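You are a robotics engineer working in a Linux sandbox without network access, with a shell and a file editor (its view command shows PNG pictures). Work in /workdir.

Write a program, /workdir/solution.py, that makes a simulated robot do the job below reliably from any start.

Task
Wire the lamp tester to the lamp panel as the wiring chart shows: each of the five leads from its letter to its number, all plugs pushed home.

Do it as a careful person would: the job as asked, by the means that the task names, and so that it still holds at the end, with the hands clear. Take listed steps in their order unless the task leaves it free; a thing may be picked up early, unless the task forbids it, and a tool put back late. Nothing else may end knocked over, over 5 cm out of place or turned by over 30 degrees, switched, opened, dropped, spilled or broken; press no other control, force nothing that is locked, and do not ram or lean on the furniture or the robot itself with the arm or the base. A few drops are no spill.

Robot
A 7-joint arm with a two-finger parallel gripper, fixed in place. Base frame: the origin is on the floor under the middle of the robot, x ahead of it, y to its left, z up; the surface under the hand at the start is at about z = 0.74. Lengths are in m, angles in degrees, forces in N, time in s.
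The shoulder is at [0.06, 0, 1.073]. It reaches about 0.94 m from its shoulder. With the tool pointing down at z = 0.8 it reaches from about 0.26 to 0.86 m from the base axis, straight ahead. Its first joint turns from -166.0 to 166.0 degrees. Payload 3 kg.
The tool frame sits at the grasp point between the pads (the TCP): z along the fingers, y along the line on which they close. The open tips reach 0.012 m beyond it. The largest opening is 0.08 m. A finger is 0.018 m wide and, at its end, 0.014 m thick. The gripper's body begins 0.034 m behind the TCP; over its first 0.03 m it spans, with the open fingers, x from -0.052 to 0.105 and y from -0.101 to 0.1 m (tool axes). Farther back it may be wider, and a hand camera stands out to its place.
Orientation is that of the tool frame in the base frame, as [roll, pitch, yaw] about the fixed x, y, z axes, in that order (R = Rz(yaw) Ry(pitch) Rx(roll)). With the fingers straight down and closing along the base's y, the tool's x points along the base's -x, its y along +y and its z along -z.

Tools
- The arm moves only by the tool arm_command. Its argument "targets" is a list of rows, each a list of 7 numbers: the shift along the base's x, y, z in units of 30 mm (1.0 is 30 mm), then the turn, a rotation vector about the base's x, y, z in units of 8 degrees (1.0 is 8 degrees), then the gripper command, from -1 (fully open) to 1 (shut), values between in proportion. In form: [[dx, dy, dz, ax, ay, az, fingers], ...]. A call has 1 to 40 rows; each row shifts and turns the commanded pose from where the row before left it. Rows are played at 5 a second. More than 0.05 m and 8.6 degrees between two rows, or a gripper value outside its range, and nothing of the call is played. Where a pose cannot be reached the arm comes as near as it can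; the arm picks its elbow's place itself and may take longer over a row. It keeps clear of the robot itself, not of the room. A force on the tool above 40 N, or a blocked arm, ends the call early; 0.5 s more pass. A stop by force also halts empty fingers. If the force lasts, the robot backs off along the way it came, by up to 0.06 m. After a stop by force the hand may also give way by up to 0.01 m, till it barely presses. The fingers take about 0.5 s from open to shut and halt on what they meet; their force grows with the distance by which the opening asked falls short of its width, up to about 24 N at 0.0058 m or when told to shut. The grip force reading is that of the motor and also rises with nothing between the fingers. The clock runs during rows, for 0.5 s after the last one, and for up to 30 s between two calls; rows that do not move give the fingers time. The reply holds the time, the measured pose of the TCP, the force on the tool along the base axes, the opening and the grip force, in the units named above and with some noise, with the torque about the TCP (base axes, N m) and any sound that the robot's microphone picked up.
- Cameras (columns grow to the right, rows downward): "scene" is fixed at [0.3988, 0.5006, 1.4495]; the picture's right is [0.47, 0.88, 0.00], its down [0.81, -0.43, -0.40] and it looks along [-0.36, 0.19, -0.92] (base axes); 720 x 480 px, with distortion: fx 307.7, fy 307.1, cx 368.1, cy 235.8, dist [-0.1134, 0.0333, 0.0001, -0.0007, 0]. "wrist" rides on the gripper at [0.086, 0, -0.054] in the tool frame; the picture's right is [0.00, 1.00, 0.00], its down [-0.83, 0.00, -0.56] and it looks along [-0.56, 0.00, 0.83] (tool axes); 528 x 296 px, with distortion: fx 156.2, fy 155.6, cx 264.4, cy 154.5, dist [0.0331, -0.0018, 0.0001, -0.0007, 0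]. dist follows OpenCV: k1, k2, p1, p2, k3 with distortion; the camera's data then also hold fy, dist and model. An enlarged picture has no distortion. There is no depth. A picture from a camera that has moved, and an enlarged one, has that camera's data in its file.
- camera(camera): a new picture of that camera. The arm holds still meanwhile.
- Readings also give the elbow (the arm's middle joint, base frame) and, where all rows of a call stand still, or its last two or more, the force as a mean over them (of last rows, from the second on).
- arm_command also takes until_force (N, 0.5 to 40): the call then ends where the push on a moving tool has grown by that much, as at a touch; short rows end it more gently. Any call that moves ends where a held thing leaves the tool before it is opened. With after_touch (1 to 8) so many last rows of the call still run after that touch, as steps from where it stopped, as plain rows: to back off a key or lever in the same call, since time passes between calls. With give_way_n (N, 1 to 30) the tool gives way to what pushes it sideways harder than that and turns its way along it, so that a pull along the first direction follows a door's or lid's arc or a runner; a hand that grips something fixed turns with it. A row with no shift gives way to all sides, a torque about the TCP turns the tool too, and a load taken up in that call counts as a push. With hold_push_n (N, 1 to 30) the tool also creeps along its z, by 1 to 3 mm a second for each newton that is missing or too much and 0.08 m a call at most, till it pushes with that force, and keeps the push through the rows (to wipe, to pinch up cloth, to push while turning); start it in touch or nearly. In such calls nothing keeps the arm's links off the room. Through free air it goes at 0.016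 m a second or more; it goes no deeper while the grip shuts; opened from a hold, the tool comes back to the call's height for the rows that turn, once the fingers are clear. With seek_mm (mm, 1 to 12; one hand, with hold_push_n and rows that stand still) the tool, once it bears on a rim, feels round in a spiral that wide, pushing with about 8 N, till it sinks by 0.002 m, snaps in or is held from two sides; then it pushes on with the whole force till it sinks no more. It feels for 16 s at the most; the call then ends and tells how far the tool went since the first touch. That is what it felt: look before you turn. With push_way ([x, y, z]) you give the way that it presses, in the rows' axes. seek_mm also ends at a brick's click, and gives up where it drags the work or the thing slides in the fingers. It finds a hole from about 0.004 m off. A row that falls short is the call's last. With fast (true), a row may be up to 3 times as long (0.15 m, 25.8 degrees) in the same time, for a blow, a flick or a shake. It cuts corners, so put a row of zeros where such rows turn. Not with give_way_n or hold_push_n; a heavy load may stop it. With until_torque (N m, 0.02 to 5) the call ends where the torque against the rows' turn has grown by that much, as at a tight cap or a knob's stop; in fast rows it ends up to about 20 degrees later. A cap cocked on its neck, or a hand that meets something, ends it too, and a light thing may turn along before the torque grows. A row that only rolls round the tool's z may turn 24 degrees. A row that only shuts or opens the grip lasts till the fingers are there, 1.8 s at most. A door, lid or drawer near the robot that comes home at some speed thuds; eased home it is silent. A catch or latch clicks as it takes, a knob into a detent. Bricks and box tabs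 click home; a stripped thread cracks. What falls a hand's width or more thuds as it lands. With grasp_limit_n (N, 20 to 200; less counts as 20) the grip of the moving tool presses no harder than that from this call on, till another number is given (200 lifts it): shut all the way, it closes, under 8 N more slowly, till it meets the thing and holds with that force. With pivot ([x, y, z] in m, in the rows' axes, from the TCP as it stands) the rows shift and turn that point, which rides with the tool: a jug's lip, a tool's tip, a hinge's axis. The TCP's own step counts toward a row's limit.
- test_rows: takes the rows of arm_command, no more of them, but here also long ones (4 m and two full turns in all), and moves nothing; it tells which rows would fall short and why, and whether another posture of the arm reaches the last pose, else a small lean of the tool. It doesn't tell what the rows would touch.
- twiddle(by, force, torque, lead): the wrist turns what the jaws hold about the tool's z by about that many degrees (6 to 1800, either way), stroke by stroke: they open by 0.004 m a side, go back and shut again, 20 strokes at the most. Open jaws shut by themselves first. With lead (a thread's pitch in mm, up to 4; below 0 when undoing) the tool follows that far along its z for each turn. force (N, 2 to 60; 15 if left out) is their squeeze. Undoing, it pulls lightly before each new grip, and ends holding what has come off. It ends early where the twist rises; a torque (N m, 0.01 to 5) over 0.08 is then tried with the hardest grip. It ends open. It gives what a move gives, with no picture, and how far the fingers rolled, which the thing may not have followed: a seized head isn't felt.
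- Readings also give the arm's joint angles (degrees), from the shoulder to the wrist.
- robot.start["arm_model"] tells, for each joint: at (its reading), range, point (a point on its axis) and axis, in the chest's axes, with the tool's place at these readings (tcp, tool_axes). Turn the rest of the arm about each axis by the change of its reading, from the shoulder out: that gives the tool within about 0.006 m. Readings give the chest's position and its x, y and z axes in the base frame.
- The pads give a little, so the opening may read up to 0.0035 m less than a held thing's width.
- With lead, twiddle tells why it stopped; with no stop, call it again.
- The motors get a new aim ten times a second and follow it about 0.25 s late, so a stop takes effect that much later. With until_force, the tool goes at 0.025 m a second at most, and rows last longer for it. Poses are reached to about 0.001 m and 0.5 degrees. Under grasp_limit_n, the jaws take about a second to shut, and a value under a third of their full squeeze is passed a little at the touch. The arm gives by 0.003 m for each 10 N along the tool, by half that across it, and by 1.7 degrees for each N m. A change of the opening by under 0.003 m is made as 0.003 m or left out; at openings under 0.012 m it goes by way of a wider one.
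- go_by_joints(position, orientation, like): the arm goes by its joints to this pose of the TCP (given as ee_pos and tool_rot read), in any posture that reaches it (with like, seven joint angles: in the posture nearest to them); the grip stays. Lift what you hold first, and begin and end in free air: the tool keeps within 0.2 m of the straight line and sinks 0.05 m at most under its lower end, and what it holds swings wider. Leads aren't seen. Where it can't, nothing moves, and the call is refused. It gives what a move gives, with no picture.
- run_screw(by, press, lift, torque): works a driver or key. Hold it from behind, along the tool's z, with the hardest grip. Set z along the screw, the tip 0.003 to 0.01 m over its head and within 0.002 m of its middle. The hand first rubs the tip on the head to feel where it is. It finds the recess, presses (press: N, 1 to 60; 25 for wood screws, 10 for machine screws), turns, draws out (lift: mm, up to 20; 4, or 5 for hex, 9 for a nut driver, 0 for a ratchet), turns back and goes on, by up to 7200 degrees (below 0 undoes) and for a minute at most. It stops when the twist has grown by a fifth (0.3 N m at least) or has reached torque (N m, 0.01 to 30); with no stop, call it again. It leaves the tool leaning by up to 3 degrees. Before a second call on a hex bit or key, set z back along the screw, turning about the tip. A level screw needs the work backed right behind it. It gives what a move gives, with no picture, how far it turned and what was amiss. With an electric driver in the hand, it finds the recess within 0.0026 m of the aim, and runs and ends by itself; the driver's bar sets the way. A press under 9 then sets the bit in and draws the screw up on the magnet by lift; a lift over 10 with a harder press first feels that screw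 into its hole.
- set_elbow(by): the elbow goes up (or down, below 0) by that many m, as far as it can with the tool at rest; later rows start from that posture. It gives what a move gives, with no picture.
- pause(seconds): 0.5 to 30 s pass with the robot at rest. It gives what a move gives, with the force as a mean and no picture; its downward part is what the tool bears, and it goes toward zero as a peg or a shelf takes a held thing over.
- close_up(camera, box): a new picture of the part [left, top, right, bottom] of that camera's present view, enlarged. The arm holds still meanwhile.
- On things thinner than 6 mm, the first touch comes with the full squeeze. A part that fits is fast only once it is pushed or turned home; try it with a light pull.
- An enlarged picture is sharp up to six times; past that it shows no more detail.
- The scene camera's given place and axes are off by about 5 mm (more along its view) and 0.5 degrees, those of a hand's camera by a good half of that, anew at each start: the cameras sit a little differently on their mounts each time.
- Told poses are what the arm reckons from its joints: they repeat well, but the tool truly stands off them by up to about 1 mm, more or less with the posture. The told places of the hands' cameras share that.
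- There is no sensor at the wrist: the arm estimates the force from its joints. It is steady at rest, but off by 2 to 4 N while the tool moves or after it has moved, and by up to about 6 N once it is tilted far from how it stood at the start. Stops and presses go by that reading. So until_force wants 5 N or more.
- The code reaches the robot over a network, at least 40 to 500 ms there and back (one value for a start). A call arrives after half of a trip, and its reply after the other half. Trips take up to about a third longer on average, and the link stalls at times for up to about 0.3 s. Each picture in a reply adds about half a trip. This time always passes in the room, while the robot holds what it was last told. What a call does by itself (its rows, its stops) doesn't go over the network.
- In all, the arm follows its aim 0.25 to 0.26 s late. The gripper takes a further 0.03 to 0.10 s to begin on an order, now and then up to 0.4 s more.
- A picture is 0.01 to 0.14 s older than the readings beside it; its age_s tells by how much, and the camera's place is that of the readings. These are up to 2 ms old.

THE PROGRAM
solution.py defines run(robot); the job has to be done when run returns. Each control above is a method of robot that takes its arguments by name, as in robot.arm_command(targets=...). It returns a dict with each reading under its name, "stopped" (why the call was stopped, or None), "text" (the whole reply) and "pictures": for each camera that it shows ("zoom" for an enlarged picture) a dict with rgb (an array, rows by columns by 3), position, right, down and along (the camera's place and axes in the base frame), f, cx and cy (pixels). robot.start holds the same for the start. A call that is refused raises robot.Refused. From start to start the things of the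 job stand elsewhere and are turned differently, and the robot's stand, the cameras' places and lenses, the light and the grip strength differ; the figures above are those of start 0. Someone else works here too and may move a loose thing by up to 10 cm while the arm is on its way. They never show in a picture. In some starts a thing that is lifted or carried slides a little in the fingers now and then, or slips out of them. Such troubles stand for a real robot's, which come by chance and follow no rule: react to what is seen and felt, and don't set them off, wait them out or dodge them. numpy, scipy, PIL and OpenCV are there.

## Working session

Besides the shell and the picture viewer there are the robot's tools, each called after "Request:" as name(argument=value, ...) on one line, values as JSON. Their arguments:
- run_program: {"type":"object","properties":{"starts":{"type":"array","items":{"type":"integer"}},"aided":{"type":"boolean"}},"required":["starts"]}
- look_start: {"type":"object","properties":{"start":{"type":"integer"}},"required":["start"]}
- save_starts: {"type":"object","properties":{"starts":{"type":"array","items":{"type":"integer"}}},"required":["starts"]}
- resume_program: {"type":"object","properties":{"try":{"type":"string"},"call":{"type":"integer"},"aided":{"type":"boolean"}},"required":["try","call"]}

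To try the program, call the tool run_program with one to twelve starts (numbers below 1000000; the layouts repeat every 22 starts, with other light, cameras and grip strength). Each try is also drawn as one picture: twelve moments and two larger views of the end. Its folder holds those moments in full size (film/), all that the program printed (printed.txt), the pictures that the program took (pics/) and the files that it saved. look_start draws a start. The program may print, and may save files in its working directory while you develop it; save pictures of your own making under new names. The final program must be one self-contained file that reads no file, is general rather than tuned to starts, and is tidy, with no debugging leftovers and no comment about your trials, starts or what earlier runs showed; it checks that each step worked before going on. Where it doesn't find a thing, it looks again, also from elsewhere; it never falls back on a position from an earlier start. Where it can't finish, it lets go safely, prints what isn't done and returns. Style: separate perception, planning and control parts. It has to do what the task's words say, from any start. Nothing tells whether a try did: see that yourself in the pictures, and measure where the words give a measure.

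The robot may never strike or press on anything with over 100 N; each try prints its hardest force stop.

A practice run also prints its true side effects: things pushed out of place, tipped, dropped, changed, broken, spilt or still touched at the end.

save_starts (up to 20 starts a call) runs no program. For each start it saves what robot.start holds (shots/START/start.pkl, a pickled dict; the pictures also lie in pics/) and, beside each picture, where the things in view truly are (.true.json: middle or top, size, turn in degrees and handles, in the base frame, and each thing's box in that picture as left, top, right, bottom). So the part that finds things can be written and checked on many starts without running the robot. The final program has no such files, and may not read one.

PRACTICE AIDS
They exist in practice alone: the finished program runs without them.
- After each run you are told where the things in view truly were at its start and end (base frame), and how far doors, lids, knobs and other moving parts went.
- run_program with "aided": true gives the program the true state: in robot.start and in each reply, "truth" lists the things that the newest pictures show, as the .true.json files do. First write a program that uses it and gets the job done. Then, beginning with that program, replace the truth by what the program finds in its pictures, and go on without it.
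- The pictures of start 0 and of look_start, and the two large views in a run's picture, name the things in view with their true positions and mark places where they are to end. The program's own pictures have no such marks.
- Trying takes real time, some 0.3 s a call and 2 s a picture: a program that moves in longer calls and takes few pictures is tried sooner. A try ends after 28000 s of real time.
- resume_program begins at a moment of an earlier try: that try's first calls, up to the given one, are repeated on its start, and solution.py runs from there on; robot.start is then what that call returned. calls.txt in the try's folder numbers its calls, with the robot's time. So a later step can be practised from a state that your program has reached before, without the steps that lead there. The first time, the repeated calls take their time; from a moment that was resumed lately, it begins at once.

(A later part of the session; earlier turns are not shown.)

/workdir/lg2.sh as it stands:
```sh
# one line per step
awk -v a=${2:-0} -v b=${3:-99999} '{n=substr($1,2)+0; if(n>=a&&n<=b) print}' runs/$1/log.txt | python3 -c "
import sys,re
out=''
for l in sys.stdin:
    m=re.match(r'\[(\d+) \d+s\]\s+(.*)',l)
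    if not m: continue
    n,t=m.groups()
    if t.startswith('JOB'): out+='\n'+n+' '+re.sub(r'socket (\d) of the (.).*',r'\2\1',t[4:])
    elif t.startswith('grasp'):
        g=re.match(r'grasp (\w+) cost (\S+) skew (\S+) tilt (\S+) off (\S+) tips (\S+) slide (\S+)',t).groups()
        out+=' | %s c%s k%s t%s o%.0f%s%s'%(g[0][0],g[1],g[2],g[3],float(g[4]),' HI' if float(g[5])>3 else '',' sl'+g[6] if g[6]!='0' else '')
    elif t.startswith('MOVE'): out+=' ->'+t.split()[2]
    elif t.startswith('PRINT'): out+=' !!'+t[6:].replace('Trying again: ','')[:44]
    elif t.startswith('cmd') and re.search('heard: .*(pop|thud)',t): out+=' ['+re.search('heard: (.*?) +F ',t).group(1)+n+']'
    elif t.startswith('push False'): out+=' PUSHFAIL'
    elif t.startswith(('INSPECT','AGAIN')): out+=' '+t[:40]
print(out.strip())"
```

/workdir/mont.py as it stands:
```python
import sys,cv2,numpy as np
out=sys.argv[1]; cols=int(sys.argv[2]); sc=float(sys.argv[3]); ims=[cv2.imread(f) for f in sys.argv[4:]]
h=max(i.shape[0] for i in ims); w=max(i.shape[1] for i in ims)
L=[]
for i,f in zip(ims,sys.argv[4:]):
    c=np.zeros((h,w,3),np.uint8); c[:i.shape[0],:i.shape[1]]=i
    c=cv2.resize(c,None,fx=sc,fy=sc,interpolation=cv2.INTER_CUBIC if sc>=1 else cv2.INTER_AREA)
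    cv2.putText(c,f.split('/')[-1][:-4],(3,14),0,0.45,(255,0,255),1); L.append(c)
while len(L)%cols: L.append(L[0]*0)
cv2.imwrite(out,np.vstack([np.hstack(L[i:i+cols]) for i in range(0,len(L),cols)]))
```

Request:
run_program(starts=[58,60,64,53,50,51,45,62,49,48,61,52], aided=true)

```text
start 58: the program ran to its end; ended at 1165 s after 619 calls; force stops 0; side effects: none; picture: runs/023_start58/film.png
truly, at the start (base frame, m): green lead middle [0.263, 0.411, 0.743]; green plug middle [0.185, 0.511, 0.746], turned -152.0 degrees; green plug middle [0.224, 0.532, 0.746], turned -152.0 degrees; white lead middle [0.362, 0.516, 0.743]; white plug middle [0.297, 0.625, 0.746], turned -159.0 degrees; white plug middle [0.338, 0.641, 0.746], turned -159.0 degrees; red lead middle [0.466, 0.449, 0.743]; red plug middle [0.364, 0.525, 0.746], turned -135.0 degrees; red plug middle [0.395, 0.555, 0.746], turned -136.0 degrees; blue lead middle [0.521, 0.49, 0.743]; blue plug middle [0.429, 0.578, 0.746], turned -143.0 degrees; blue plug middle [0.464, 0.604, 0.746], turned -143.0 degrees; yellow lead middle [0.552, 0.668, 0.743]; yellow plug middle [0.434, 0.714, 0.746], turned -122.0 degrees; yellow plug middle [0.457, 0.752, 0.746], turned -122.0 degrees
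truly, at the end (base frame, m): green lead middle [0.351, 0.557, 0.761]; green plug middle [0.207, 0.546, 0.78], turned -135.0 degrees; green plug middle [0.393, 0.733, 0.78], turned -135.0 degrees; white lead middle [0.356, 0.551, 0.759]; white plug middle [0.26, 0.6, 0.78], turned -135.0 degrees; white plug middle [0.366, 0.706, 0.78], turned -135.0 degrees; red lead middle [0.325, 0.523, 0.758]; red plug middle [0.152, 0.493, 0.78], turned -134.0 degrees; red plug middle [0.339, 0.679, 0.78], turned -135.0 degrees; blue lead middle [0.388, 0.604, 0.77]; blue plug middle [0.42, 0.76, 0.78], turned -134.0 degrees; blue plug middle [0.233, 0.573, 0.78], turned -134.0 degrees; yellow lead middle [0.327, 0.506, 0.76]; yellow plug middle [0.179, 0.52, 0.78], turned -135.0 degrees; yellow plug middle [0.312, 0.652, 0.78], turned -135.0 degrees; brake washer middle [0.594, 0.742, 0.744], turned 45.0 degrees
Trying again: there is no way to take the white plug.
Trying again: there is no way to take the white plug.
All five leads are plugged in as the chart shows.
filled 10 calls 619 real 2087

start 60: the program ran to its end; ended at 1385 s after 792 calls; force stops 0; side effects: none; picture: runs/023_start60/film.png
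truly, at the start (base frame, m): green lead middle [0.383, 0.34, 0.743]; green plug middle [0.284, 0.42, 0.746], turned -139.0 degrees; green plug middle [0.318, 0.449, 0.746], turned -138.0 degrees; white lead middle [0.386, 0.409, 0.743]; white plug middle [0.315, 0.514, 0.746], turned -156.0 degrees; white plug middle [0.355, 0.531, 0.746], turned -156.0 degrees; red lead middle [0.511, 0.518, 0.743]; red plug middle [0.396, 0.567, 0.746], turned -124.0 degrees; red plug middle [0.418, 0.606, 0.746], turned -121.0 degrees; blue lead middle [0.576, 0.485, 0.743]; blue plug middle [0.493, 0.58, 0.746], turned -146.0 degrees; blue plug middle [0.534, 0.606, 0.746], turned -148.0 degrees; yellow lead middle [0.558, 0.588, 0.744]; yellow plug middle [0.455, 0.659, 0.746], turned -137.0 degrees; yellow plug middle [0.484, 0.693, 0.746], turned -140.0 degrees; wiring chart middle [0.166, 0.834, 0.873], turned 51.0 degrees
truly, at the end (base frame, m): green lead middle [0.429, 0.578, 0.76]; green plug middle [0.277, 0.546, 0.78], turned -135.0 degrees; green plug middle [0.463, 0.733, 0.78], turned -136.0 degrees; white lead middle [0.446, 0.65, 0.778]; white plug middle [0.437, 0.706, 0.78], turned 46.0 degrees; white plug middle [0.331, 0.6, 0.78], turned 45.0 degrees; red lead middle [0.39, 0.516, 0.757]; red plug middle [0.224, 0.493, 0.78], turned -132.0 degrees; red plug middle [0.41, 0.679, 0.78], turned -135.0 degrees; blue lead middle [0.465, 0.608, 0.768]; blue plug middle [0.304, 0.573, 0.78], turned -134.0 degrees; blue plug middle [0.49, 0.76, 0.78], turned 44.0 degrees; yellow lead middle [0.408, 0.519, 0.756]; yellow plug middle [0.251, 0.519, 0.78], turned -132.0 degrees; yellow plug middle [0.383, 0.652, 0.78], turned -135.0 degrees; brake washer middle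 [0.665, 0.742, 0.744], turned 45.0 degrees
Trying again: the fingers met something above the green plug.
Trying again: there is no way to take the green plug.
Trying again: there is no way to take the green plug.
Trying again: the fingers met something above the green plug.
Trying again: another cord lies on the green plug.
Trying again: the fingers met something beside the green plug.
Trying again: another cord lies on the green plug.
Trying again: the green lead is not held properly.
Trying again: the green lead is not held properly.
Trying again: the fingers met something above the green plug.
Trying again: socket 5 of the panel is out of reach.
Trying again: the white lead is not held properly.
Trying again: the fingers met something above the white plug.
All five leads are plugged in as the chart shows.
filled 10 calls 792 real 2659

start 64: the program ran to its end; ended at 808 s after 418 calls; force stops 0; side effects: none; picture: runs/023_start64/film.png
truly, at the start (base frame, m): green lead middle [0.286, 0.346, 0.743]; green plug middle [0.192, 0.431, 0.746], turned -142.0 degrees; green plug middle [0.227, 0.458, 0.746], turned -142.0 degrees; white lead middle [0.395, 0.413, 0.744]; white plug middle [0.277, 0.463, 0.746], turned -122.0 degrees; white plug middle [0.303, 0.496, 0.746], turned -129.0 degrees; red lead middle [0.386, 0.477, 0.743]; red plug middle [0.309, 0.578, 0.746], turned -153.0 degrees; red plug middle [0.348, 0.598, 0.746], turned -152.0 degrees; blue lead middle [0.505, 0.597, 0.743]; blue plug middle [0.385, 0.638, 0.746], turned -119.0 degrees; blue plug middle [0.406, 0.677, 0.746], turned -119.0 degrees; yellow lead middle [0.597, 0.61, 0.743]; yellow plug middle [0.488, 0.675, 0.746], turned -131.0 degrees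; yellow plug middle [0.517, 0.708, 0.746], turned -131.0 degrees; wiring chart middle [0.068, 0.853, 0.873], turned 41.0 degrees
truly, at the end (base frame, m): green lead middle [0.372, 0.567, 0.762]; green plug middle [0.206, 0.546, 0.779], turned -135.0 degrees; green plug middle [0.393, 0.733, 0.78], turned -135.0 degrees; white lead middle [0.383, 0.563, 0.757]; white plug middle [0.26, 0.6, 0.78], turned -135.0 degrees; white plug middle [0.366, 0.706, 0.78], turned -135.0 degrees; red lead middle [0.33, 0.53, 0.759]; red plug middle [0.153, 0.493, 0.78], turned -133.0 degrees; red plug middle [0.339, 0.679, 0.78], turned -136.0 degrees; blue lead middle [0.401, 0.615, 0.758]; blue plug middle [0.233, 0.573, 0.78], turned -135.0 degrees; blue plug middle [0.42, 0.76, 0.78], turned -135.0 degrees; yellow lead middle [0.326, 0.503, 0.761]; yellow plug middle [0.179, 0.52, 0.78], turned -135.0 degrees; yellow plug middle [0.312, 0.653, 0.78], turned -135.0 degrees; brake washer middle [0.594, 0.743, 0.744], turned 45.0 degrees
All five leads are plugged in as the chart shows.
filled 10 calls 418 real 1466

start 53: the program ran to its end; ended at 1345 s after 730 calls; force stops 0; side effects: none; picture: runs/023_start53/film.png
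truly, at the start (base frame, m): green lead middle [0.269, 0.252, 0.743]; green plug middle [0.163, 0.322, 0.746], turned -133.0 degrees; green plug middle [0.193, 0.354, 0.746], turned -133.0 degrees; white lead middle [0.333, 0.371, 0.744]; white plug middle [0.214, 0.411, 0.746], turned -115.0 degrees; white plug middle [0.234, 0.451, 0.746], turned -121.0 degrees; red lead middle [0.409, 0.334, 0.744]; red plug middle [0.317, 0.418, 0.746], turned -151.0 degrees; red plug middle [0.353, 0.451, 0.746], turned -146.0 degrees; blue lead middle [0.365, 0.415, 0.743]; blue plug middle [0.279, 0.509, 0.746], turned -144.0 degrees; blue plug middle [0.317, 0.532, 0.746], turned -146.0 degrees; yellow lead middle [0.525, 0.392, 0.743]; yellow plug middle [0.468, 0.505, 0.746], turned -163.0 degrees; yellow plug middle [0.51, 0.518, 0.746], turned -163.0 degrees; wiring chart middle [0.029, 0.743, 0.873], turned 46.0 degrees
truly, at the end (base frame, m): green lead middle [0.332, 0.462, 0.769]; green plug middle [0.357, 0.627, 0.78], turned -135.0 degrees; green plug middle [0.171, 0.44, 0.78], turned 45.0 degrees; white lead middle [0.359, 0.462, 0.759]; white plug middle [0.224, 0.494, 0.78], turned -135.0 degrees; white plug middle [0.33, 0.6, 0.78], turned -135.0 degrees; red lead middle [0.266, 0.422, 0.763]; red plug middle [0.117, 0.387, 0.78], turned 46.0 degrees; red plug middle [0.303, 0.573, 0.78], turned 45.0 degrees; blue lead middle [0.363, 0.49, 0.757]; blue plug middle [0.198, 0.467, 0.78], turned -134.0 degrees; blue plug middle [0.384, 0.654, 0.78], turned -135.0 degrees; yellow lead middle [0.327, 0.43, 0.754]; yellow plug middle [0.175, 0.437, 0.746], turned -101.0 degrees; yellow plug middle [0.277, 0.547, 0.78], turned -135.0 degrees; brake washer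 middle [0.558, 0.637, 0.744], turned 45.0 degrees
Trying again: another cord lies on the green plug.
Trying again: another cord lies on the green plug.
Trying again: the fingers met something above the yellow plug.
Trying again: the yellow plug is not where it was seen.
Trying again: there is no way to take the yellow plug.
Trying again: the yellow plug is not where it was seen.
Trying again: there is no way to take the yellow plug.
Trying again: the yellow plug is not where it was seen.
Trying again: the yellow plug is not where it was seen.
Trying again: the yellow plug is not where it was seen.
Trying again: there is no way to take the yellow plug.
Trying again: no loose plug is in view.
Trying again: no loose plug is in view.
Trying again: no loose plug is in view.
Trying again: no loose plug is in view.
Trying again: no loose plug is in view.
Trying again: no loose plug is in view.
Not done: too many steps went wrong. Without a plug: socket 2 of the tester.
filled 9 calls 730 real 2109

start 50: the program ran to its end; ended at 689 s after 409 calls; force stops 0; side effects: none; picture: runs/023_start50/film.png
truly, at the start (base frame, m): green lead middle [0.216, 0.296, 0.743]; green plug middle [0.121, 0.379, 0.746], turned -141.0 degrees; green plug middle [0.155, 0.407, 0.746], turned -141.0 degrees; white lead middle [0.232, 0.405, 0.743]; white plug middle [0.138, 0.491, 0.746], turned -143.0 degrees; white plug middle [0.173, 0.518, 0.746], turned -143.0 degrees; red lead middle [0.267, 0.464, 0.744]; red plug middle [0.172, 0.54, 0.746], turned 51.0 degrees; red plug middle [0.203, 0.574, 0.746], turned 33.0 degrees; blue lead middle [0.32, 0.518, 0.743]; blue plug middle [0.249, 0.623, 0.746], turned -150.0 degrees; blue plug middle [0.289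, 0.641, 0.746], turned -156.0 degrees; yellow lead middle [0.407, 0.575, 0.743]; yellow plug middle [0.331, 0.677, 0.746], turned -153.0 degrees; yellow plug middle [0.371, 0.696, 0.746], turned -153.0 degrees; light switch rocker middle [-0.165, 0.872, 1.193], turned to 7.0 degrees (shut -7.0, open 7.0)
truly, at the end (base frame, m): green lead middle [0.266, 0.531, 0.764]; green plug middle [0.1, 0.511, 0.78], turned -135.0 degrees; green plug middle [0.286, 0.698, 0.78], turned -135.0 degrees; white lead middle [0.276, 0.526, 0.757]; white plug middle [0.154, 0.565, 0.78], turned -135.0 degrees; white plug middle [0.26, 0.671, 0.78], turned -135.0 degrees; red lead middle [0.196, 0.496, 0.762]; red plug middle [0.046, 0.457, 0.78], turned 45.0 degrees; red plug middle [0.233, 0.644, 0.78], turned 45.0 degrees; blue lead middle [0.293, 0.564, 0.759]; blue plug middle [0.127, 0.538, 0.779], turned -134.0 degrees; blue plug middle [0.313, 0.725, 0.78], turned -135.0 degrees; yellow lead middle [0.225, 0.475, 0.758]; yellow plug middle [0.073, 0.484, 0.78], turned -135.0 degrees; yellow plug middle [0.206, 0.617, 0.78], turned -135.0 degrees; brake washer middle [0.488, 0.707, 0.744], turned 45.0 degrees
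truly, parts that move: light switch rocker turns from -7 (shut) to 7 (open) degrees: 7 at the start, 7 to 7 on the way, 7 at the end
Trying again: the red lead is not held properly.
Trying again: the red lead is not held properly.
All five leads are plugged in as the chart shows.
filled 10 calls 409 real 1442

start 51: the program ran to its end; ended at 941 s after 565 calls; force stops 0; side effects: none; picture: runs/023_start51/film.png
truly, at the start (base frame, m): green lead middle [0.288, 0.289, 0.743]; green plug middle [0.183, 0.36, 0.746], turned -134.0 degrees; green plug middle [0.214, 0.392, 0.746], turned -134.0 degrees; white lead middle [0.387, 0.286, 0.743]; white plug middle [0.286, 0.362, 0.746], turned -137.0 degrees; white plug middle [0.318, 0.392, 0.746], turned -137.0 degrees; red lead middle [0.352, 0.4, 0.744]; red plug middle [0.234, 0.439, 0.746], turned -116.0 degrees; red plug middle [0.253, 0.478, 0.746], turned -116.0 degrees; blue lead middle [0.498, 0.4, 0.743]; blue plug middle [0.409, 0.49, 0.746], turned -145.0 degrees; blue plug middle [0.445, 0.515, 0.746], turned -145.0 degrees; yellow lead middle [0.568, 0.599, 0.743]; yellow plug middle [0.467, 0.646, 0.746], turned -102.0 degrees; yellow plug middle [0.476, 0.689, 0.746], turned -102.0 degrees; wiring chart middle [0.084, 0.763, 0.873], turned 40.0 degrees
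truly, at the end (base frame, m): green lead middle [0.376, 0.497, 0.764]; green plug middle [0.208, 0.476, 0.78], turned -132.0 degrees; green plug middle [0.393, 0.662, 0.78], turned -135.0 degrees; white lead middle [0.384, 0.489, 0.759]; white plug middle [0.26, 0.529, 0.78], turned -135.0 degrees; white plug middle [0.366, 0.634, 0.78], turned -138.0 degrees; red lead middle [0.311, 0.442, 0.762]; red plug middle [0.152, 0.422, 0.78], turned -135.0 degrees; red plug middle [0.339, 0.609, 0.78], turned -135.0 degrees; blue lead middle [0.394, 0.519, 0.76]; blue plug middle [0.234, 0.503, 0.78], turned -132.0 degrees; blue plug middle [0.42, 0.688, 0.78], turned -138.0 degrees; yellow lead middle [0.318, 0.427, 0.761]; yellow plug middle [0.179, 0.449, 0.78], turned -135.0 degrees; yellow plug middle [0.312, 0.582, 0.78], turned -135.0 degrees; brake washer middle [0.594, 0.672, 0.744], turned 45.0 degrees
Trying again: the red lead is not held properly.
Trying again: the red lead is not held properly.
Trying again: the fingers met something beside the red plug.
All five leads are plugged in as the chart shows.
filled 10 calls 565 real 1931

start 45: the program ran to its end; ended at 847 s after 493 calls; force stops 0; side effects: none; picture: runs/023_start45/film.png
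truly, at the start (base frame, m): green lead middle [0.4, 0.357, 0.743]; green plug middle [0.286, 0.412, 0.746], turned -126.0 degrees; green plug middle [0.312, 0.447, 0.746], turned -126.0 degrees; white lead middle [0.464, 0.473, 0.743]; white plug middle [0.394, 0.578, 0.746], turned -157.0 degrees; white plug middle [0.435, 0.596, 0.746], turned -157.0 degrees; red lead middle [0.503, 0.35, 0.743]; red plug middle [0.416, 0.443, 0.746], turned -147.0 degrees; red plug middle [0.453, 0.467, 0.746], turned -147.0 degrees; blue lead middle [0.597, 0.447, 0.743]; blue plug middle [0.516, 0.544, 0.746], turned -150.0 degrees; blue plug middle [0.554, 0.566, 0.746], turned -150.0 degrees; yellow lead middle [0.61, 0.57, 0.743]; yellow plug middle [0.552, 0.683, 0.746], turned -163.0 degrees; yellow plug middle [0.594, 0.696, 0.746], turned -163.0 degrees
truly, at the end (base frame, m): green lead middle [0.465, 0.525, 0.762]; green plug middle [0.312, 0.511, 0.78], turned -135.0 degrees; green plug middle [0.499, 0.698, 0.78], turned -136.0 degrees; white lead middle [0.483, 0.524, 0.758]; white plug middle [0.366, 0.565, 0.78], turned -135.0 degrees; white plug middle [0.472, 0.671, 0.78], turned -135.0 degrees; red lead middle [0.424, 0.479, 0.76]; red plug middle [0.258, 0.457, 0.78], turned -135.0 degrees; red plug middle [0.445, 0.644, 0.78], turned -135.0 degrees; blue lead middle [0.441, 0.564, 0.787]; blue plug middle [0.339, 0.538, 0.78], turned 45.0 degrees; blue plug middle [0.526, 0.725, 0.78], turned -134.0 degrees; yellow lead middle [0.44, 0.497, 0.768]; yellow plug middle [0.285, 0.484, 0.78], turned -134.0 degrees; yellow plug middle [0.419, 0.617, 0.781], turned -135.0 degrees; brake washer middle [0.7, 0.707, 0.744], turned 45.0 degrees
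Trying again: the fingers met something above the blue plug.
All five leads are plugged in as the chart shows.
filled 10 calls 493 real 1713

start 62: the program ran to its end; ended at 1000 s after 432 calls; force stops 0; side effects: none; picture: runs/023_start62/film.png
truly, at the start (base frame, m): green lead middle [0.176, 0.343, 0.743]; green plug middle [0.071, 0.413, 0.746], turned -134.0 degrees; green plug middle [0.101, 0.445, 0.746], turned -134.0 degrees; white lead middle [0.254, 0.388, 0.743]; white plug middle [0.157, 0.469, 0.746], turned -140.0 degrees; white plug middle [0.19, 0.498, 0.746], turned -140.0 degrees; red lead middle [0.26, 0.503, 0.743]; red plug middle [0.168, 0.59, 0.746], turned -143.0 degrees; red plug middle [0.203, 0.616, 0.746], turned -143.0 degrees; blue lead middle [0.406, 0.542, 0.743]; blue plug middle [0.289, 0.591, 0.746], turned -122.0 degrees; blue plug middle [0.313, 0.628, 0.746], turned -122.0 degrees; yellow lead middle [0.354, 0.594, 0.743]; yellow plug middle [0.234, 0.651, 0.746], turned -126.0 degrees; yellow plug middle [0.27, 0.678, 0.746], turned -117.0 degrees
truly, at the end (base frame, m): green lead middle [0.176, 0.343, 0.743]; green plug middle [0.071, 0.413, 0.746], turned -134.0 degrees; green plug middle [0.101, 0.445, 0.746], turned -134.0 degrees; white lead middle [0.428, 0.515, 0.743]; red lead middle [0.178, 0.515, 0.758]; red plug middle [0.011, 0.493, 0.78], turned -135.0 degrees; red plug middle [0.197, 0.679, 0.78], turned -135.0 degrees; blue lead middle [0.281, 0.653, 0.763]; blue plug middle [0.278, 0.76, 0.78], turned -135.0 degrees; blue plug middle [0.309, 0.75, 0.787], turned 127.0 degrees; yellow lead middle [0.187, 0.573, 0.775]; yellow plug middle [0.171, 0.653, 0.78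], turned -134.0 degrees; yellow plug middle [0.038, 0.52, 0.78], turned -134.0 degrees; large thumb nut middle [0.403, 0.792, 0.747], turned -135.0 degrees; brake washer middle [0.453, 0.742, 0.744], turned 45.0 degrees; red end cap middle [0.357, 0.838, 0.747], turned -135.0 degrees
Trying again: the blue plug is not where it was seen.
Trying again: the blue plug is not where it was seen.
Trying again: the blue plug is not where it was seen.
Trying again: the blue plug is not where it was seen.
Trying again: there is no way to take the blue plug.
Trying again: the blue plug is not where it was seen.
Trying again: there is no way to take the blue plug.
Trying again: the blue plug is not where it was seen.
Trying again: the blue plug is not where it was seen.
Trying again: the blue plug is not where it was seen.
Trying again: the blue plug is not where it was seen.
Trying again: the blue plug is not where it was seen.
Trying again: the blue plug is not where it was seen.
Trying again: the blue plug is not where it was seen.
Not done: too many steps went wrong. Without a plug: socket 3 of the tester, socket 4 of the panel, socket 4 of the tester, socket 5 of the tester, socket 3 of the panel.
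filled 5 calls 432 real 1767

start 49: the program ran to its end; ended at 744 s after 394 calls; force stops 1, the hardest at 40 N; side effects: none; picture: runs/023_start49/film.png
truly, at the start (base frame, m): green lead middle [0.309, 0.232, 0.743]; green plug middle [0.197, 0.291, 0.746], turned -128.0 degrees; green plug middle [0.224, 0.326, 0.746], turned -128.0 degrees; white lead middle [0.284, 0.33, 0.743]; white plug middle [0.165, 0.373, 0.746], turned -120.0 degrees; white plug middle [0.187, 0.411, 0.746], turned -120.0 degrees; red lead middle [0.375, 0.353, 0.743]; red plug middle [0.269, 0.423, 0.746], turned -133.0 degrees; red plug middle [0.299, 0.455, 0.746], turned -133.0 degrees; blue lead middle [0.404, 0.447, 0.743]; blue plug middle [0.295, 0.513, 0.746], turned -131.0 degrees; blue plug middle [0.324, 0.546, 0.746], turned -131.0 degrees; yellow lead middle [0.52, 0.537, 0.743]; yellow plug middle [0.42, 0.593, 0.746], turned -110.0 degrees; yellow plug middle [0.434, 0.634, 0.746], turned -110.0 degrees
truly, at the end (base frame, m): green lead middle [0.337, 0.461, 0.763]; green plug middle [0.171, 0.44, 0.78], turned -135.0 degrees; green plug middle [0.357, 0.627, 0.78], turned -135.0 degrees; white lead middle [0.357, 0.46, 0.759]; white plug middle [0.224, 0.494, 0.78], turned -135.0 degrees; white plug middle [0.33, 0.6, 0.78], turned -135.0 degrees; red lead middle [0.283, 0.409, 0.758]; red plug middle [0.117, 0.387, 0.78], turned -135.0 degrees; red plug middle [0.303, 0.573, 0.78], turned -135.0 degrees; blue lead middle [0.364, 0.489, 0.76]; blue plug middle [0.197, 0.467, 0.78], turned -135.0 degrees; blue plug middle [0.384, 0.654, 0.78], turned -135.0 degrees; yellow lead middle [0.283, 0.391, 0.761]; yellow plug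 middle [0.144, 0.413, 0.78], turned -135.0 degrees; yellow plug middle [0.277, 0.546, 0.78], turned -135.0 degrees; brake washer middle [0.559, 0.636, 0.744], turned 45.0 degrees
All five leads are plugged in as the chart shows.
filled 10 calls 394 real 1278

start 48: the program ran to its end; ended at 776 s after 396 calls; force stops 0; side effects: none; picture: runs/023_start48/film.png
truly, at the start (base frame, m): green lead middle [0.284, 0.328, 0.742]; green plug middle [0.205, 0.427, 0.746], turned -151.0 degrees; green plug middle [0.243, 0.448, 0.746], turned -151.0 degrees; white lead middle [0.438, 0.376, 0.743]; white plug middle [0.327, 0.437, 0.746], turned -128.0 degrees; white plug middle [0.354, 0.471, 0.746], turned -128.0 degrees; red lead middle [0.414, 0.441, 0.743]; red plug middle [0.338, 0.543, 0.746], turned -153.0 degrees; red plug middle [0.378, 0.563, 0.746], turned -153.0 degrees; blue lead middle [0.521, 0.482, 0.743]; blue plug middle [0.426, 0.567, 0.746], turned -142.0 degrees; blue plug middle [0.461, 0.594, 0.746], turned -142.0 degrees; yellow lead middle [0.662, 0.538, 0.743]; yellow plug middle [0.54, 0.573, 0.746], turned -116.0 degrees; yellow plug middle [0.559, 0.612, 0.746], turned -116.0 degrees
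truly, at the end (base frame, m): green lead middle [0.408, 0.532, 0.764]; green plug middle [0.241, 0.511, 0.78], turned -134.0 degrees; green plug middle [0.428, 0.698, 0.78], turned -135.0 degrees; white lead middle [0.416, 0.526, 0.758]; white plug middle [0.295, 0.565, 0.78], turned -135.0 degrees; white plug middle [0.401, 0.671, 0.78], turned -136.0 degrees; red lead middle [0.364, 0.493, 0.759]; red plug middle [0.188, 0.458, 0.78], turned -134.0 degrees; red plug middle [0.374, 0.644, 0.78], turned -135.0 degrees; blue lead middle [0.437, 0.577, 0.758]; blue plug middle [0.269, 0.538, 0.78], turned -134.0 degrees; blue plug middle [0.455, 0.725, 0.78], turned -134.0 degrees; yellow lead middle [0.363, 0.47, 0.76]; yellow plug middle [0.214, 0.484, 0.78], turned -135.0 degrees; yellow plug middle [0.347, 0.617, 0.78], turned -135.0 degrees; brake washer middle [0.629, 0.707, 0.744], turned 45.0 degrees
All five leads are plugged in as the chart shows.
filled 10 calls 396 real 1404

start 61: the program ran to its end; ended at 695 s after 397 calls; force stops 0; side effects: none; picture: runs/023_start61/film.png
truly, at the start (base frame, m): green lead middle [0.307, 0.337, 0.743]; green plug middle [0.208, 0.416, 0.746], turned -138.0 degrees; green plug middle [0.241, 0.445, 0.746], turned -138.0 degrees; white lead middle [0.374, 0.382, 0.743]; white plug middle [0.281, 0.468, 0.746], turned -143.0 degrees; white plug middle [0.316, 0.494, 0.746], turned -143.0 degrees; red lead middle [0.527, 0.463, 0.743]; red plug middle [0.401, 0.479, 0.746], turned -107.0 degrees; red plug middle [0.415, 0.521, 0.746], turned -107.0 degrees; blue lead middle [0.475, 0.502, 0.745]; blue plug middle [0.39, 0.6, 0.746], turned -163.0 degrees; blue plug middle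 [0.432, 0.613, 0.746], turned -163.0 degrees; yellow lead middle [0.605, 0.617, 0.743]; yellow plug middle [0.512, 0.703, 0.746], turned -143.0 degrees; yellow plug middle [0.547, 0.729, 0.746], turned -143.0 degrees
truly, at the end (base frame, m): green lead middle [0.407, 0.532, 0.762]; green plug middle [0.241, 0.511, 0.78], turned -135.0 degrees; green plug middle [0.428, 0.698, 0.78], turned -135.0 degrees; white lead middle [0.431, 0.535, 0.757]; white plug middle [0.295, 0.565, 0.78], turned -135.0 degrees; white plug middle [0.401, 0.671, 0.78], turned -135.0 degrees; red lead middle [0.334, 0.496, 0.766]; red plug middle [0.188, 0.457, 0.78], turned 45.0 degrees; red plug middle [0.374, 0.644, 0.779], turned 45.0 degrees; blue lead middle [0.437, 0.566, 0.758]; blue plug middle [0.268, 0.538, 0.78], turned -135.0 degrees; blue plug middle [0.455, 0.725, 0.78], turned -135.0 degrees; yellow lead middle [0.363, 0.47, 0.761]; yellow plug middle [0.214, 0.484, 0.78], turned -135.0 degrees; yellow plug middle [0.347, 0.617, 0.78], turned -135.0 degrees; brake washer middle [0.629, 0.707, 0.744], turned 45.0 degrees
All five leads are plugged in as the chart shows.
filled 10 calls 397 real 1335

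start 52: the program ran to its end; ended at 726 s after 428 calls; force stops 0; side effects: none; picture: runs/023_start52/film.png
truly, at the start (base frame, m): green lead middle [0.28, 0.397, 0.743]; green plug middle [0.155, 0.42, 0.746], turned -111.0 degrees; green plug middle [0.17, 0.46, 0.746], turned -108.0 degrees; white lead middle [0.301, 0.395, 0.745]; white plug middle [0.213, 0.485, 0.746], turned -142.0 degrees; white plug middle [0.249, 0.51, 0.746], turned -144.0 degrees; red lead middle [0.333, 0.334, 0.745]; red plug middle [0.238, 0.418, 0.746], turned -151.0 degrees; red plug middle [0.277, 0.448, 0.746], turned -139.0 degrees; blue lead middle [0.485, 0.537, 0.743]; blue plug middle [0.366, 0.58, 0.746], turned -119.0 degrees; blue plug middle [0.387, 0.618, 0.746], turned -119.0 degrees; yellow lead middle [0.499, 0.663, 0.742]; yellow plug middle [0.382, 0.691, 0.746], turned -115.0 degrees; yellow plug middle [0.4, 0.731, 0.746], turned -115.0 degrees
truly, at the end (base frame, m): green lead middle [0.288, 0.581, 0.76]; green plug middle [0.136, 0.546, 0.779], turned 46.0 degrees; green plug middle [0.322, 0.733, 0.78], turned 45.0 degrees; white lead middle [0.318, 0.585, 0.76]; white plug middle [0.189, 0.6, 0.78], turned -135.0 degrees; white plug middle [0.295, 0.706, 0.78], turned -135.0 degrees; red lead middle [0.248, 0.514, 0.759]; red plug middle [0.081, 0.493, 0.78], turned -135.0 degrees; red plug middle [0.268, 0.679, 0.78], turned -135.0 degrees; blue lead middle [0.326, 0.594, 0.771]; blue plug middle [0.162, 0.573, 0.78], turned 44.0 degrees; blue plug middle [0.349, 0.76, 0.78], turned -114.0 degrees; yellow lead middle [0.263, 0.514, 0.758]; yellow plug middle [0.108, 0.52, 0.78], turned -135.0 degrees; yellow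 plug middle [0.241, 0.653, 0.78], turned -135.0 degrees; brake washer middle [0.523, 0.743, 0.744], turned 45.0 degrees
Trying again: the plug does not go into socket 2 of the panel.
All five leads are plugged in as the chart shows.
filled 10 calls 428 real 1521
```

```bash
cd /workdir && cp -r src src_023; for s in 62 53 58 51 45; do echo == $s; sh lg2.sh 023_start$s | sed 's/!!no loose plug is in view. w [0-9.]*/N/g; s/ k0 t29 o-6//; s/s0\.[0-9]*//; s/AGAIN socket . of the [a-z]* [0-9.]*/AG/g' | cut -c1-110 | grep -v "not where it was" | grep -v '^[0-9]* [a-z]*([-0-9,]*)h[-0-9]* [tp][0-9]$' | tr '\n' ';' ; echo; done
```

```text
== 62
31 red(148,60)h-9 p2 | b c0.00;61 red(103,52)h-8 t1 | b c0.00;89 white(9,132)h-4 CLEAR | C c0.58 k136 t0 o-211 ->(123,200);108 yellow(194,57)h8 t2 | C c0.49 k178 t0 o-32 ->(263,100);126 yellow(240,63)h17 t2 | b c0.21 sl10;154 yellow(258,76)h-66 p1 | b c0.25 k36 t29 o-6;179 blue(170,128)h-12 p5 | b c1.42 HI sl24;268 blue(384,17)h-86 t4 !!there is no way to take the blue plug. w 0.0;304 blue(299,22)h-78 t4 !!there is no way to take the blue plug. w 0.0;
== 53
64 blue(124,38)h-9 t4 | b c0.04;91 blue(168,48)h-11 p5 | b c0.02;120 red(83,135)h-18 CLEAR | C c0.71 k22 t25 o-142 ->(133,220);137 red(164,155)h4 p2 | b c0.04 k0 t29 o-4;167 red(116,182)h113 t1 | b c0.00;195 white(7,61)h21 CLEAR | C c0.50 k-7 t0 o-151 ->(-7,200);214 white(55,144)h-10 p3 | C c0.50 k-165 t0 o-151 ->(53,190);233 white(49,190)h-7 p3 | b c0.01;263 white(3,199)h62 t5 | b c0.00;293 green(-48,90)h2 p4 | b c0.19 k-12 t22 o-11 !!another cord lies on the green plug. w 0.011;313 green(-47,90)h-8 p4 | b c0.46 k-24 t22 o-8 !!another cord lies on the green plug. w 0.011;333 yellow(270,171)h-15 t2 | b c0.00;360 yellow(297,197)h-74 p1 | b c0.17 k24 t29 o-6;388 green(-94,89)h3 p4 | b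 c0.08 k12 t29 o-6;419 green(-24,74)h28 t3 | C c2.36 k3 t25 o-122 ->(3,100) [pop432] INSPECT False;465 yellow(-5,14)h37 t2 | C c3.04 k-18 t25 o-150 !!the fingers met something above the yellow p;479 green(-3,104)h50 t3 | b c1.55 k0 t22 o-11 HI;527 yellow(-5,12)h34 t2 !!there is no way to take the yellow plug. w 0;563 yellow(-2,17)h33 t2 !!there is no way to take the yellow plug. w 0;626 yellow(-6,11)h34 t2 !!there is no way to take the yellow plug. w 0 N N N N N N !!Not done: too many steps ;
== 58
31 white(161,37)h-23 p3 | b c0.03 k0 t29 o-8;61 white(121,18)h-24 t5 | b c0.14 k12 t38 o-6;90 red(103,139)h5 CLEAR | C c0.54 k168 t0 o-151 ->(63,180);109 green(0,34)h-16 p4 | b c0.00;137 green(-37,20)h38 t3 | b c0.31 k-36 t38 o-6 PUSHFAIL;175 red(124,175)h-44 CLEAR | C c0.48 k3 t0 o-128 ->(93,240);194 red(70,161)h-34 t1 | b c0.43 sl42 [pop, pop, pop207] INSPECT False;238 green(119,166)h-30 p4 | b c0.00;268 red(92,237)h-53 p2 | b c0.00;295 white(54,81)h-81 CLEAR !!there is no way to take the white plug. w 0.;304 white(55,81)h-81 CLEAR !!there is no way to take the white plug. w 0.;313 white(182,66)h-72 p3 | C c0.87 k-104 t0 o-266 ->(113,140);332 white(31,128)h-7 p3 | b c0.34 sl24;361 white(-3,202)h74 t5 | b c0.00;388 yellow(283,53)h12 t2 | b c0.43 k-12 t22 o-11;418 yellow(321,41)h-63 p1 | C c6.50 k26 t25 o-72 ->(283,90) [pop431] INSPECT False;458 yellow(263,81)h-20 p1 | b c0.71 k0 t38 o-6 sl42;488 green(233,86)h40 p4 | b c0.04 k0 t22 o-6;514 blue(181,149)h-8 CLEAR | b c0.53 k0 t0 o-6 ->(223,210);533 blue(224,156)h-13 t4 | b c0.00;563 blue(220,186)h-88 p5 | b c0.25 k36 t29 o-6 INSPECT True !!All five leads are plugged in as the chart s;
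== 51
28 blue(153,146)h-11 t4 | b c0.00;58 blue(197,153)h-17 p5 | b c0.00;88 white(17,151)h0 p3 | b c0.37 HI;115 white(-29,147)h38 t5 | b c0.00;144 red(46,38)h23 CLEAR | C c1.11 k56 t0 o-103 !!the red lead is not held properly. w 0.0;162 green(-56,77)h1 p4 | b c0.00;192 green(-102,76)h70 t3 | b c0.17 k-24 t29 o-6;220 red(46,38)h23 CLEAR | C c1.12 k-127 t0 o-104 ->(123,110) [pop233] !!the red lead is not held properly. w 0;258 green(88,136)h18 t3 | C c0.48 k43 t0 o-112 ->(223,200);274 green(214,224)h65 t3 | b c0.70 HI sl24;302 red(74,101)h50 CLEAR | C c1.06 k21 t25 o-175 ->(63,180);321 red(107,192)h33 t1 | b c1.20 HI sl24 !!the fingers met something beside the red plu;336 red(113,194)h32 CLEAR | C c0.56 k145 t0 o-100 ->(73,230);355 red(158,165)h-24 p2 | b c0.42 k0 t29 o-4 HI;385 red(57,256)h105 t1 | b c0.00;415 yellow(309,75)h52 t2 | C c0.56 k-8 t0 o-142 ->(313,140);432 yellow(311,139)h21 t2 | b c0.00;462 yellow(331,136)h-66 p1 | b c0.14 k12 t38 o-6 PUSHFAIL AG INSPECT False INSPECT True !!All five leads are p;
== 45
31 blue(211,145)h-16 p5 | b c0.00;59 white(147,37)h-22 p3 | b c0.00;90 white(105,20)h-23 t5 | b c0.14 k12 t38 o-6;120 green(-49,55)h10 p4 | b c0.00;147 green(-91,60)h46 t3 | b c0.08 k-12 t29 o-6;176 red(107,137)h-22 p2 | b c0.42 sl42;207 red(22,133)h-4 t1 | b c0.01;235 yellow(335,78)h-29 CLEAR | C c0.76 k30 t25 o-217 ->(273,160);258 yellow(277,190)h-34 CLEAR | b c0.64 k0 t25 o6 ->(273,130);278 yellow(248,159)h-35 t2 | b c0.37 HI;309 yellow(274,128)h-53 p1 | b c0.00;337 blue(31,99)h-110 t4 | b c5.06 k-180 t25 o11 HI ->(63,130);357 blue(62,129)h-38 t4 | b c1.47 k160 t0 o-6 HI ->(43,60);377 blue(34,54)h-41 t4 | b c0.60 k12 t22 o-4 HI !!the fingers met something above the blue plu;394 blue(38,60)h-23 t4 | b c0.75 k0 t22 o-11 AG INSPECT False INSPECT True !!All five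 leads are plugged in as ;
```

```bash
cd /workdir && python mont.py v/a.png 4 0.75 runs/023_start62/s{089,108,179}.png $(ls runs/023_start62/s2*.png | head -1) runs/023_start53/s{293,388,419,465}.png runs/023_start58/s{090,175,194,388}.png runs/023_start51/s{088,144,220}.png runs/023_start45/s337.png
```

```text
(no output)
```

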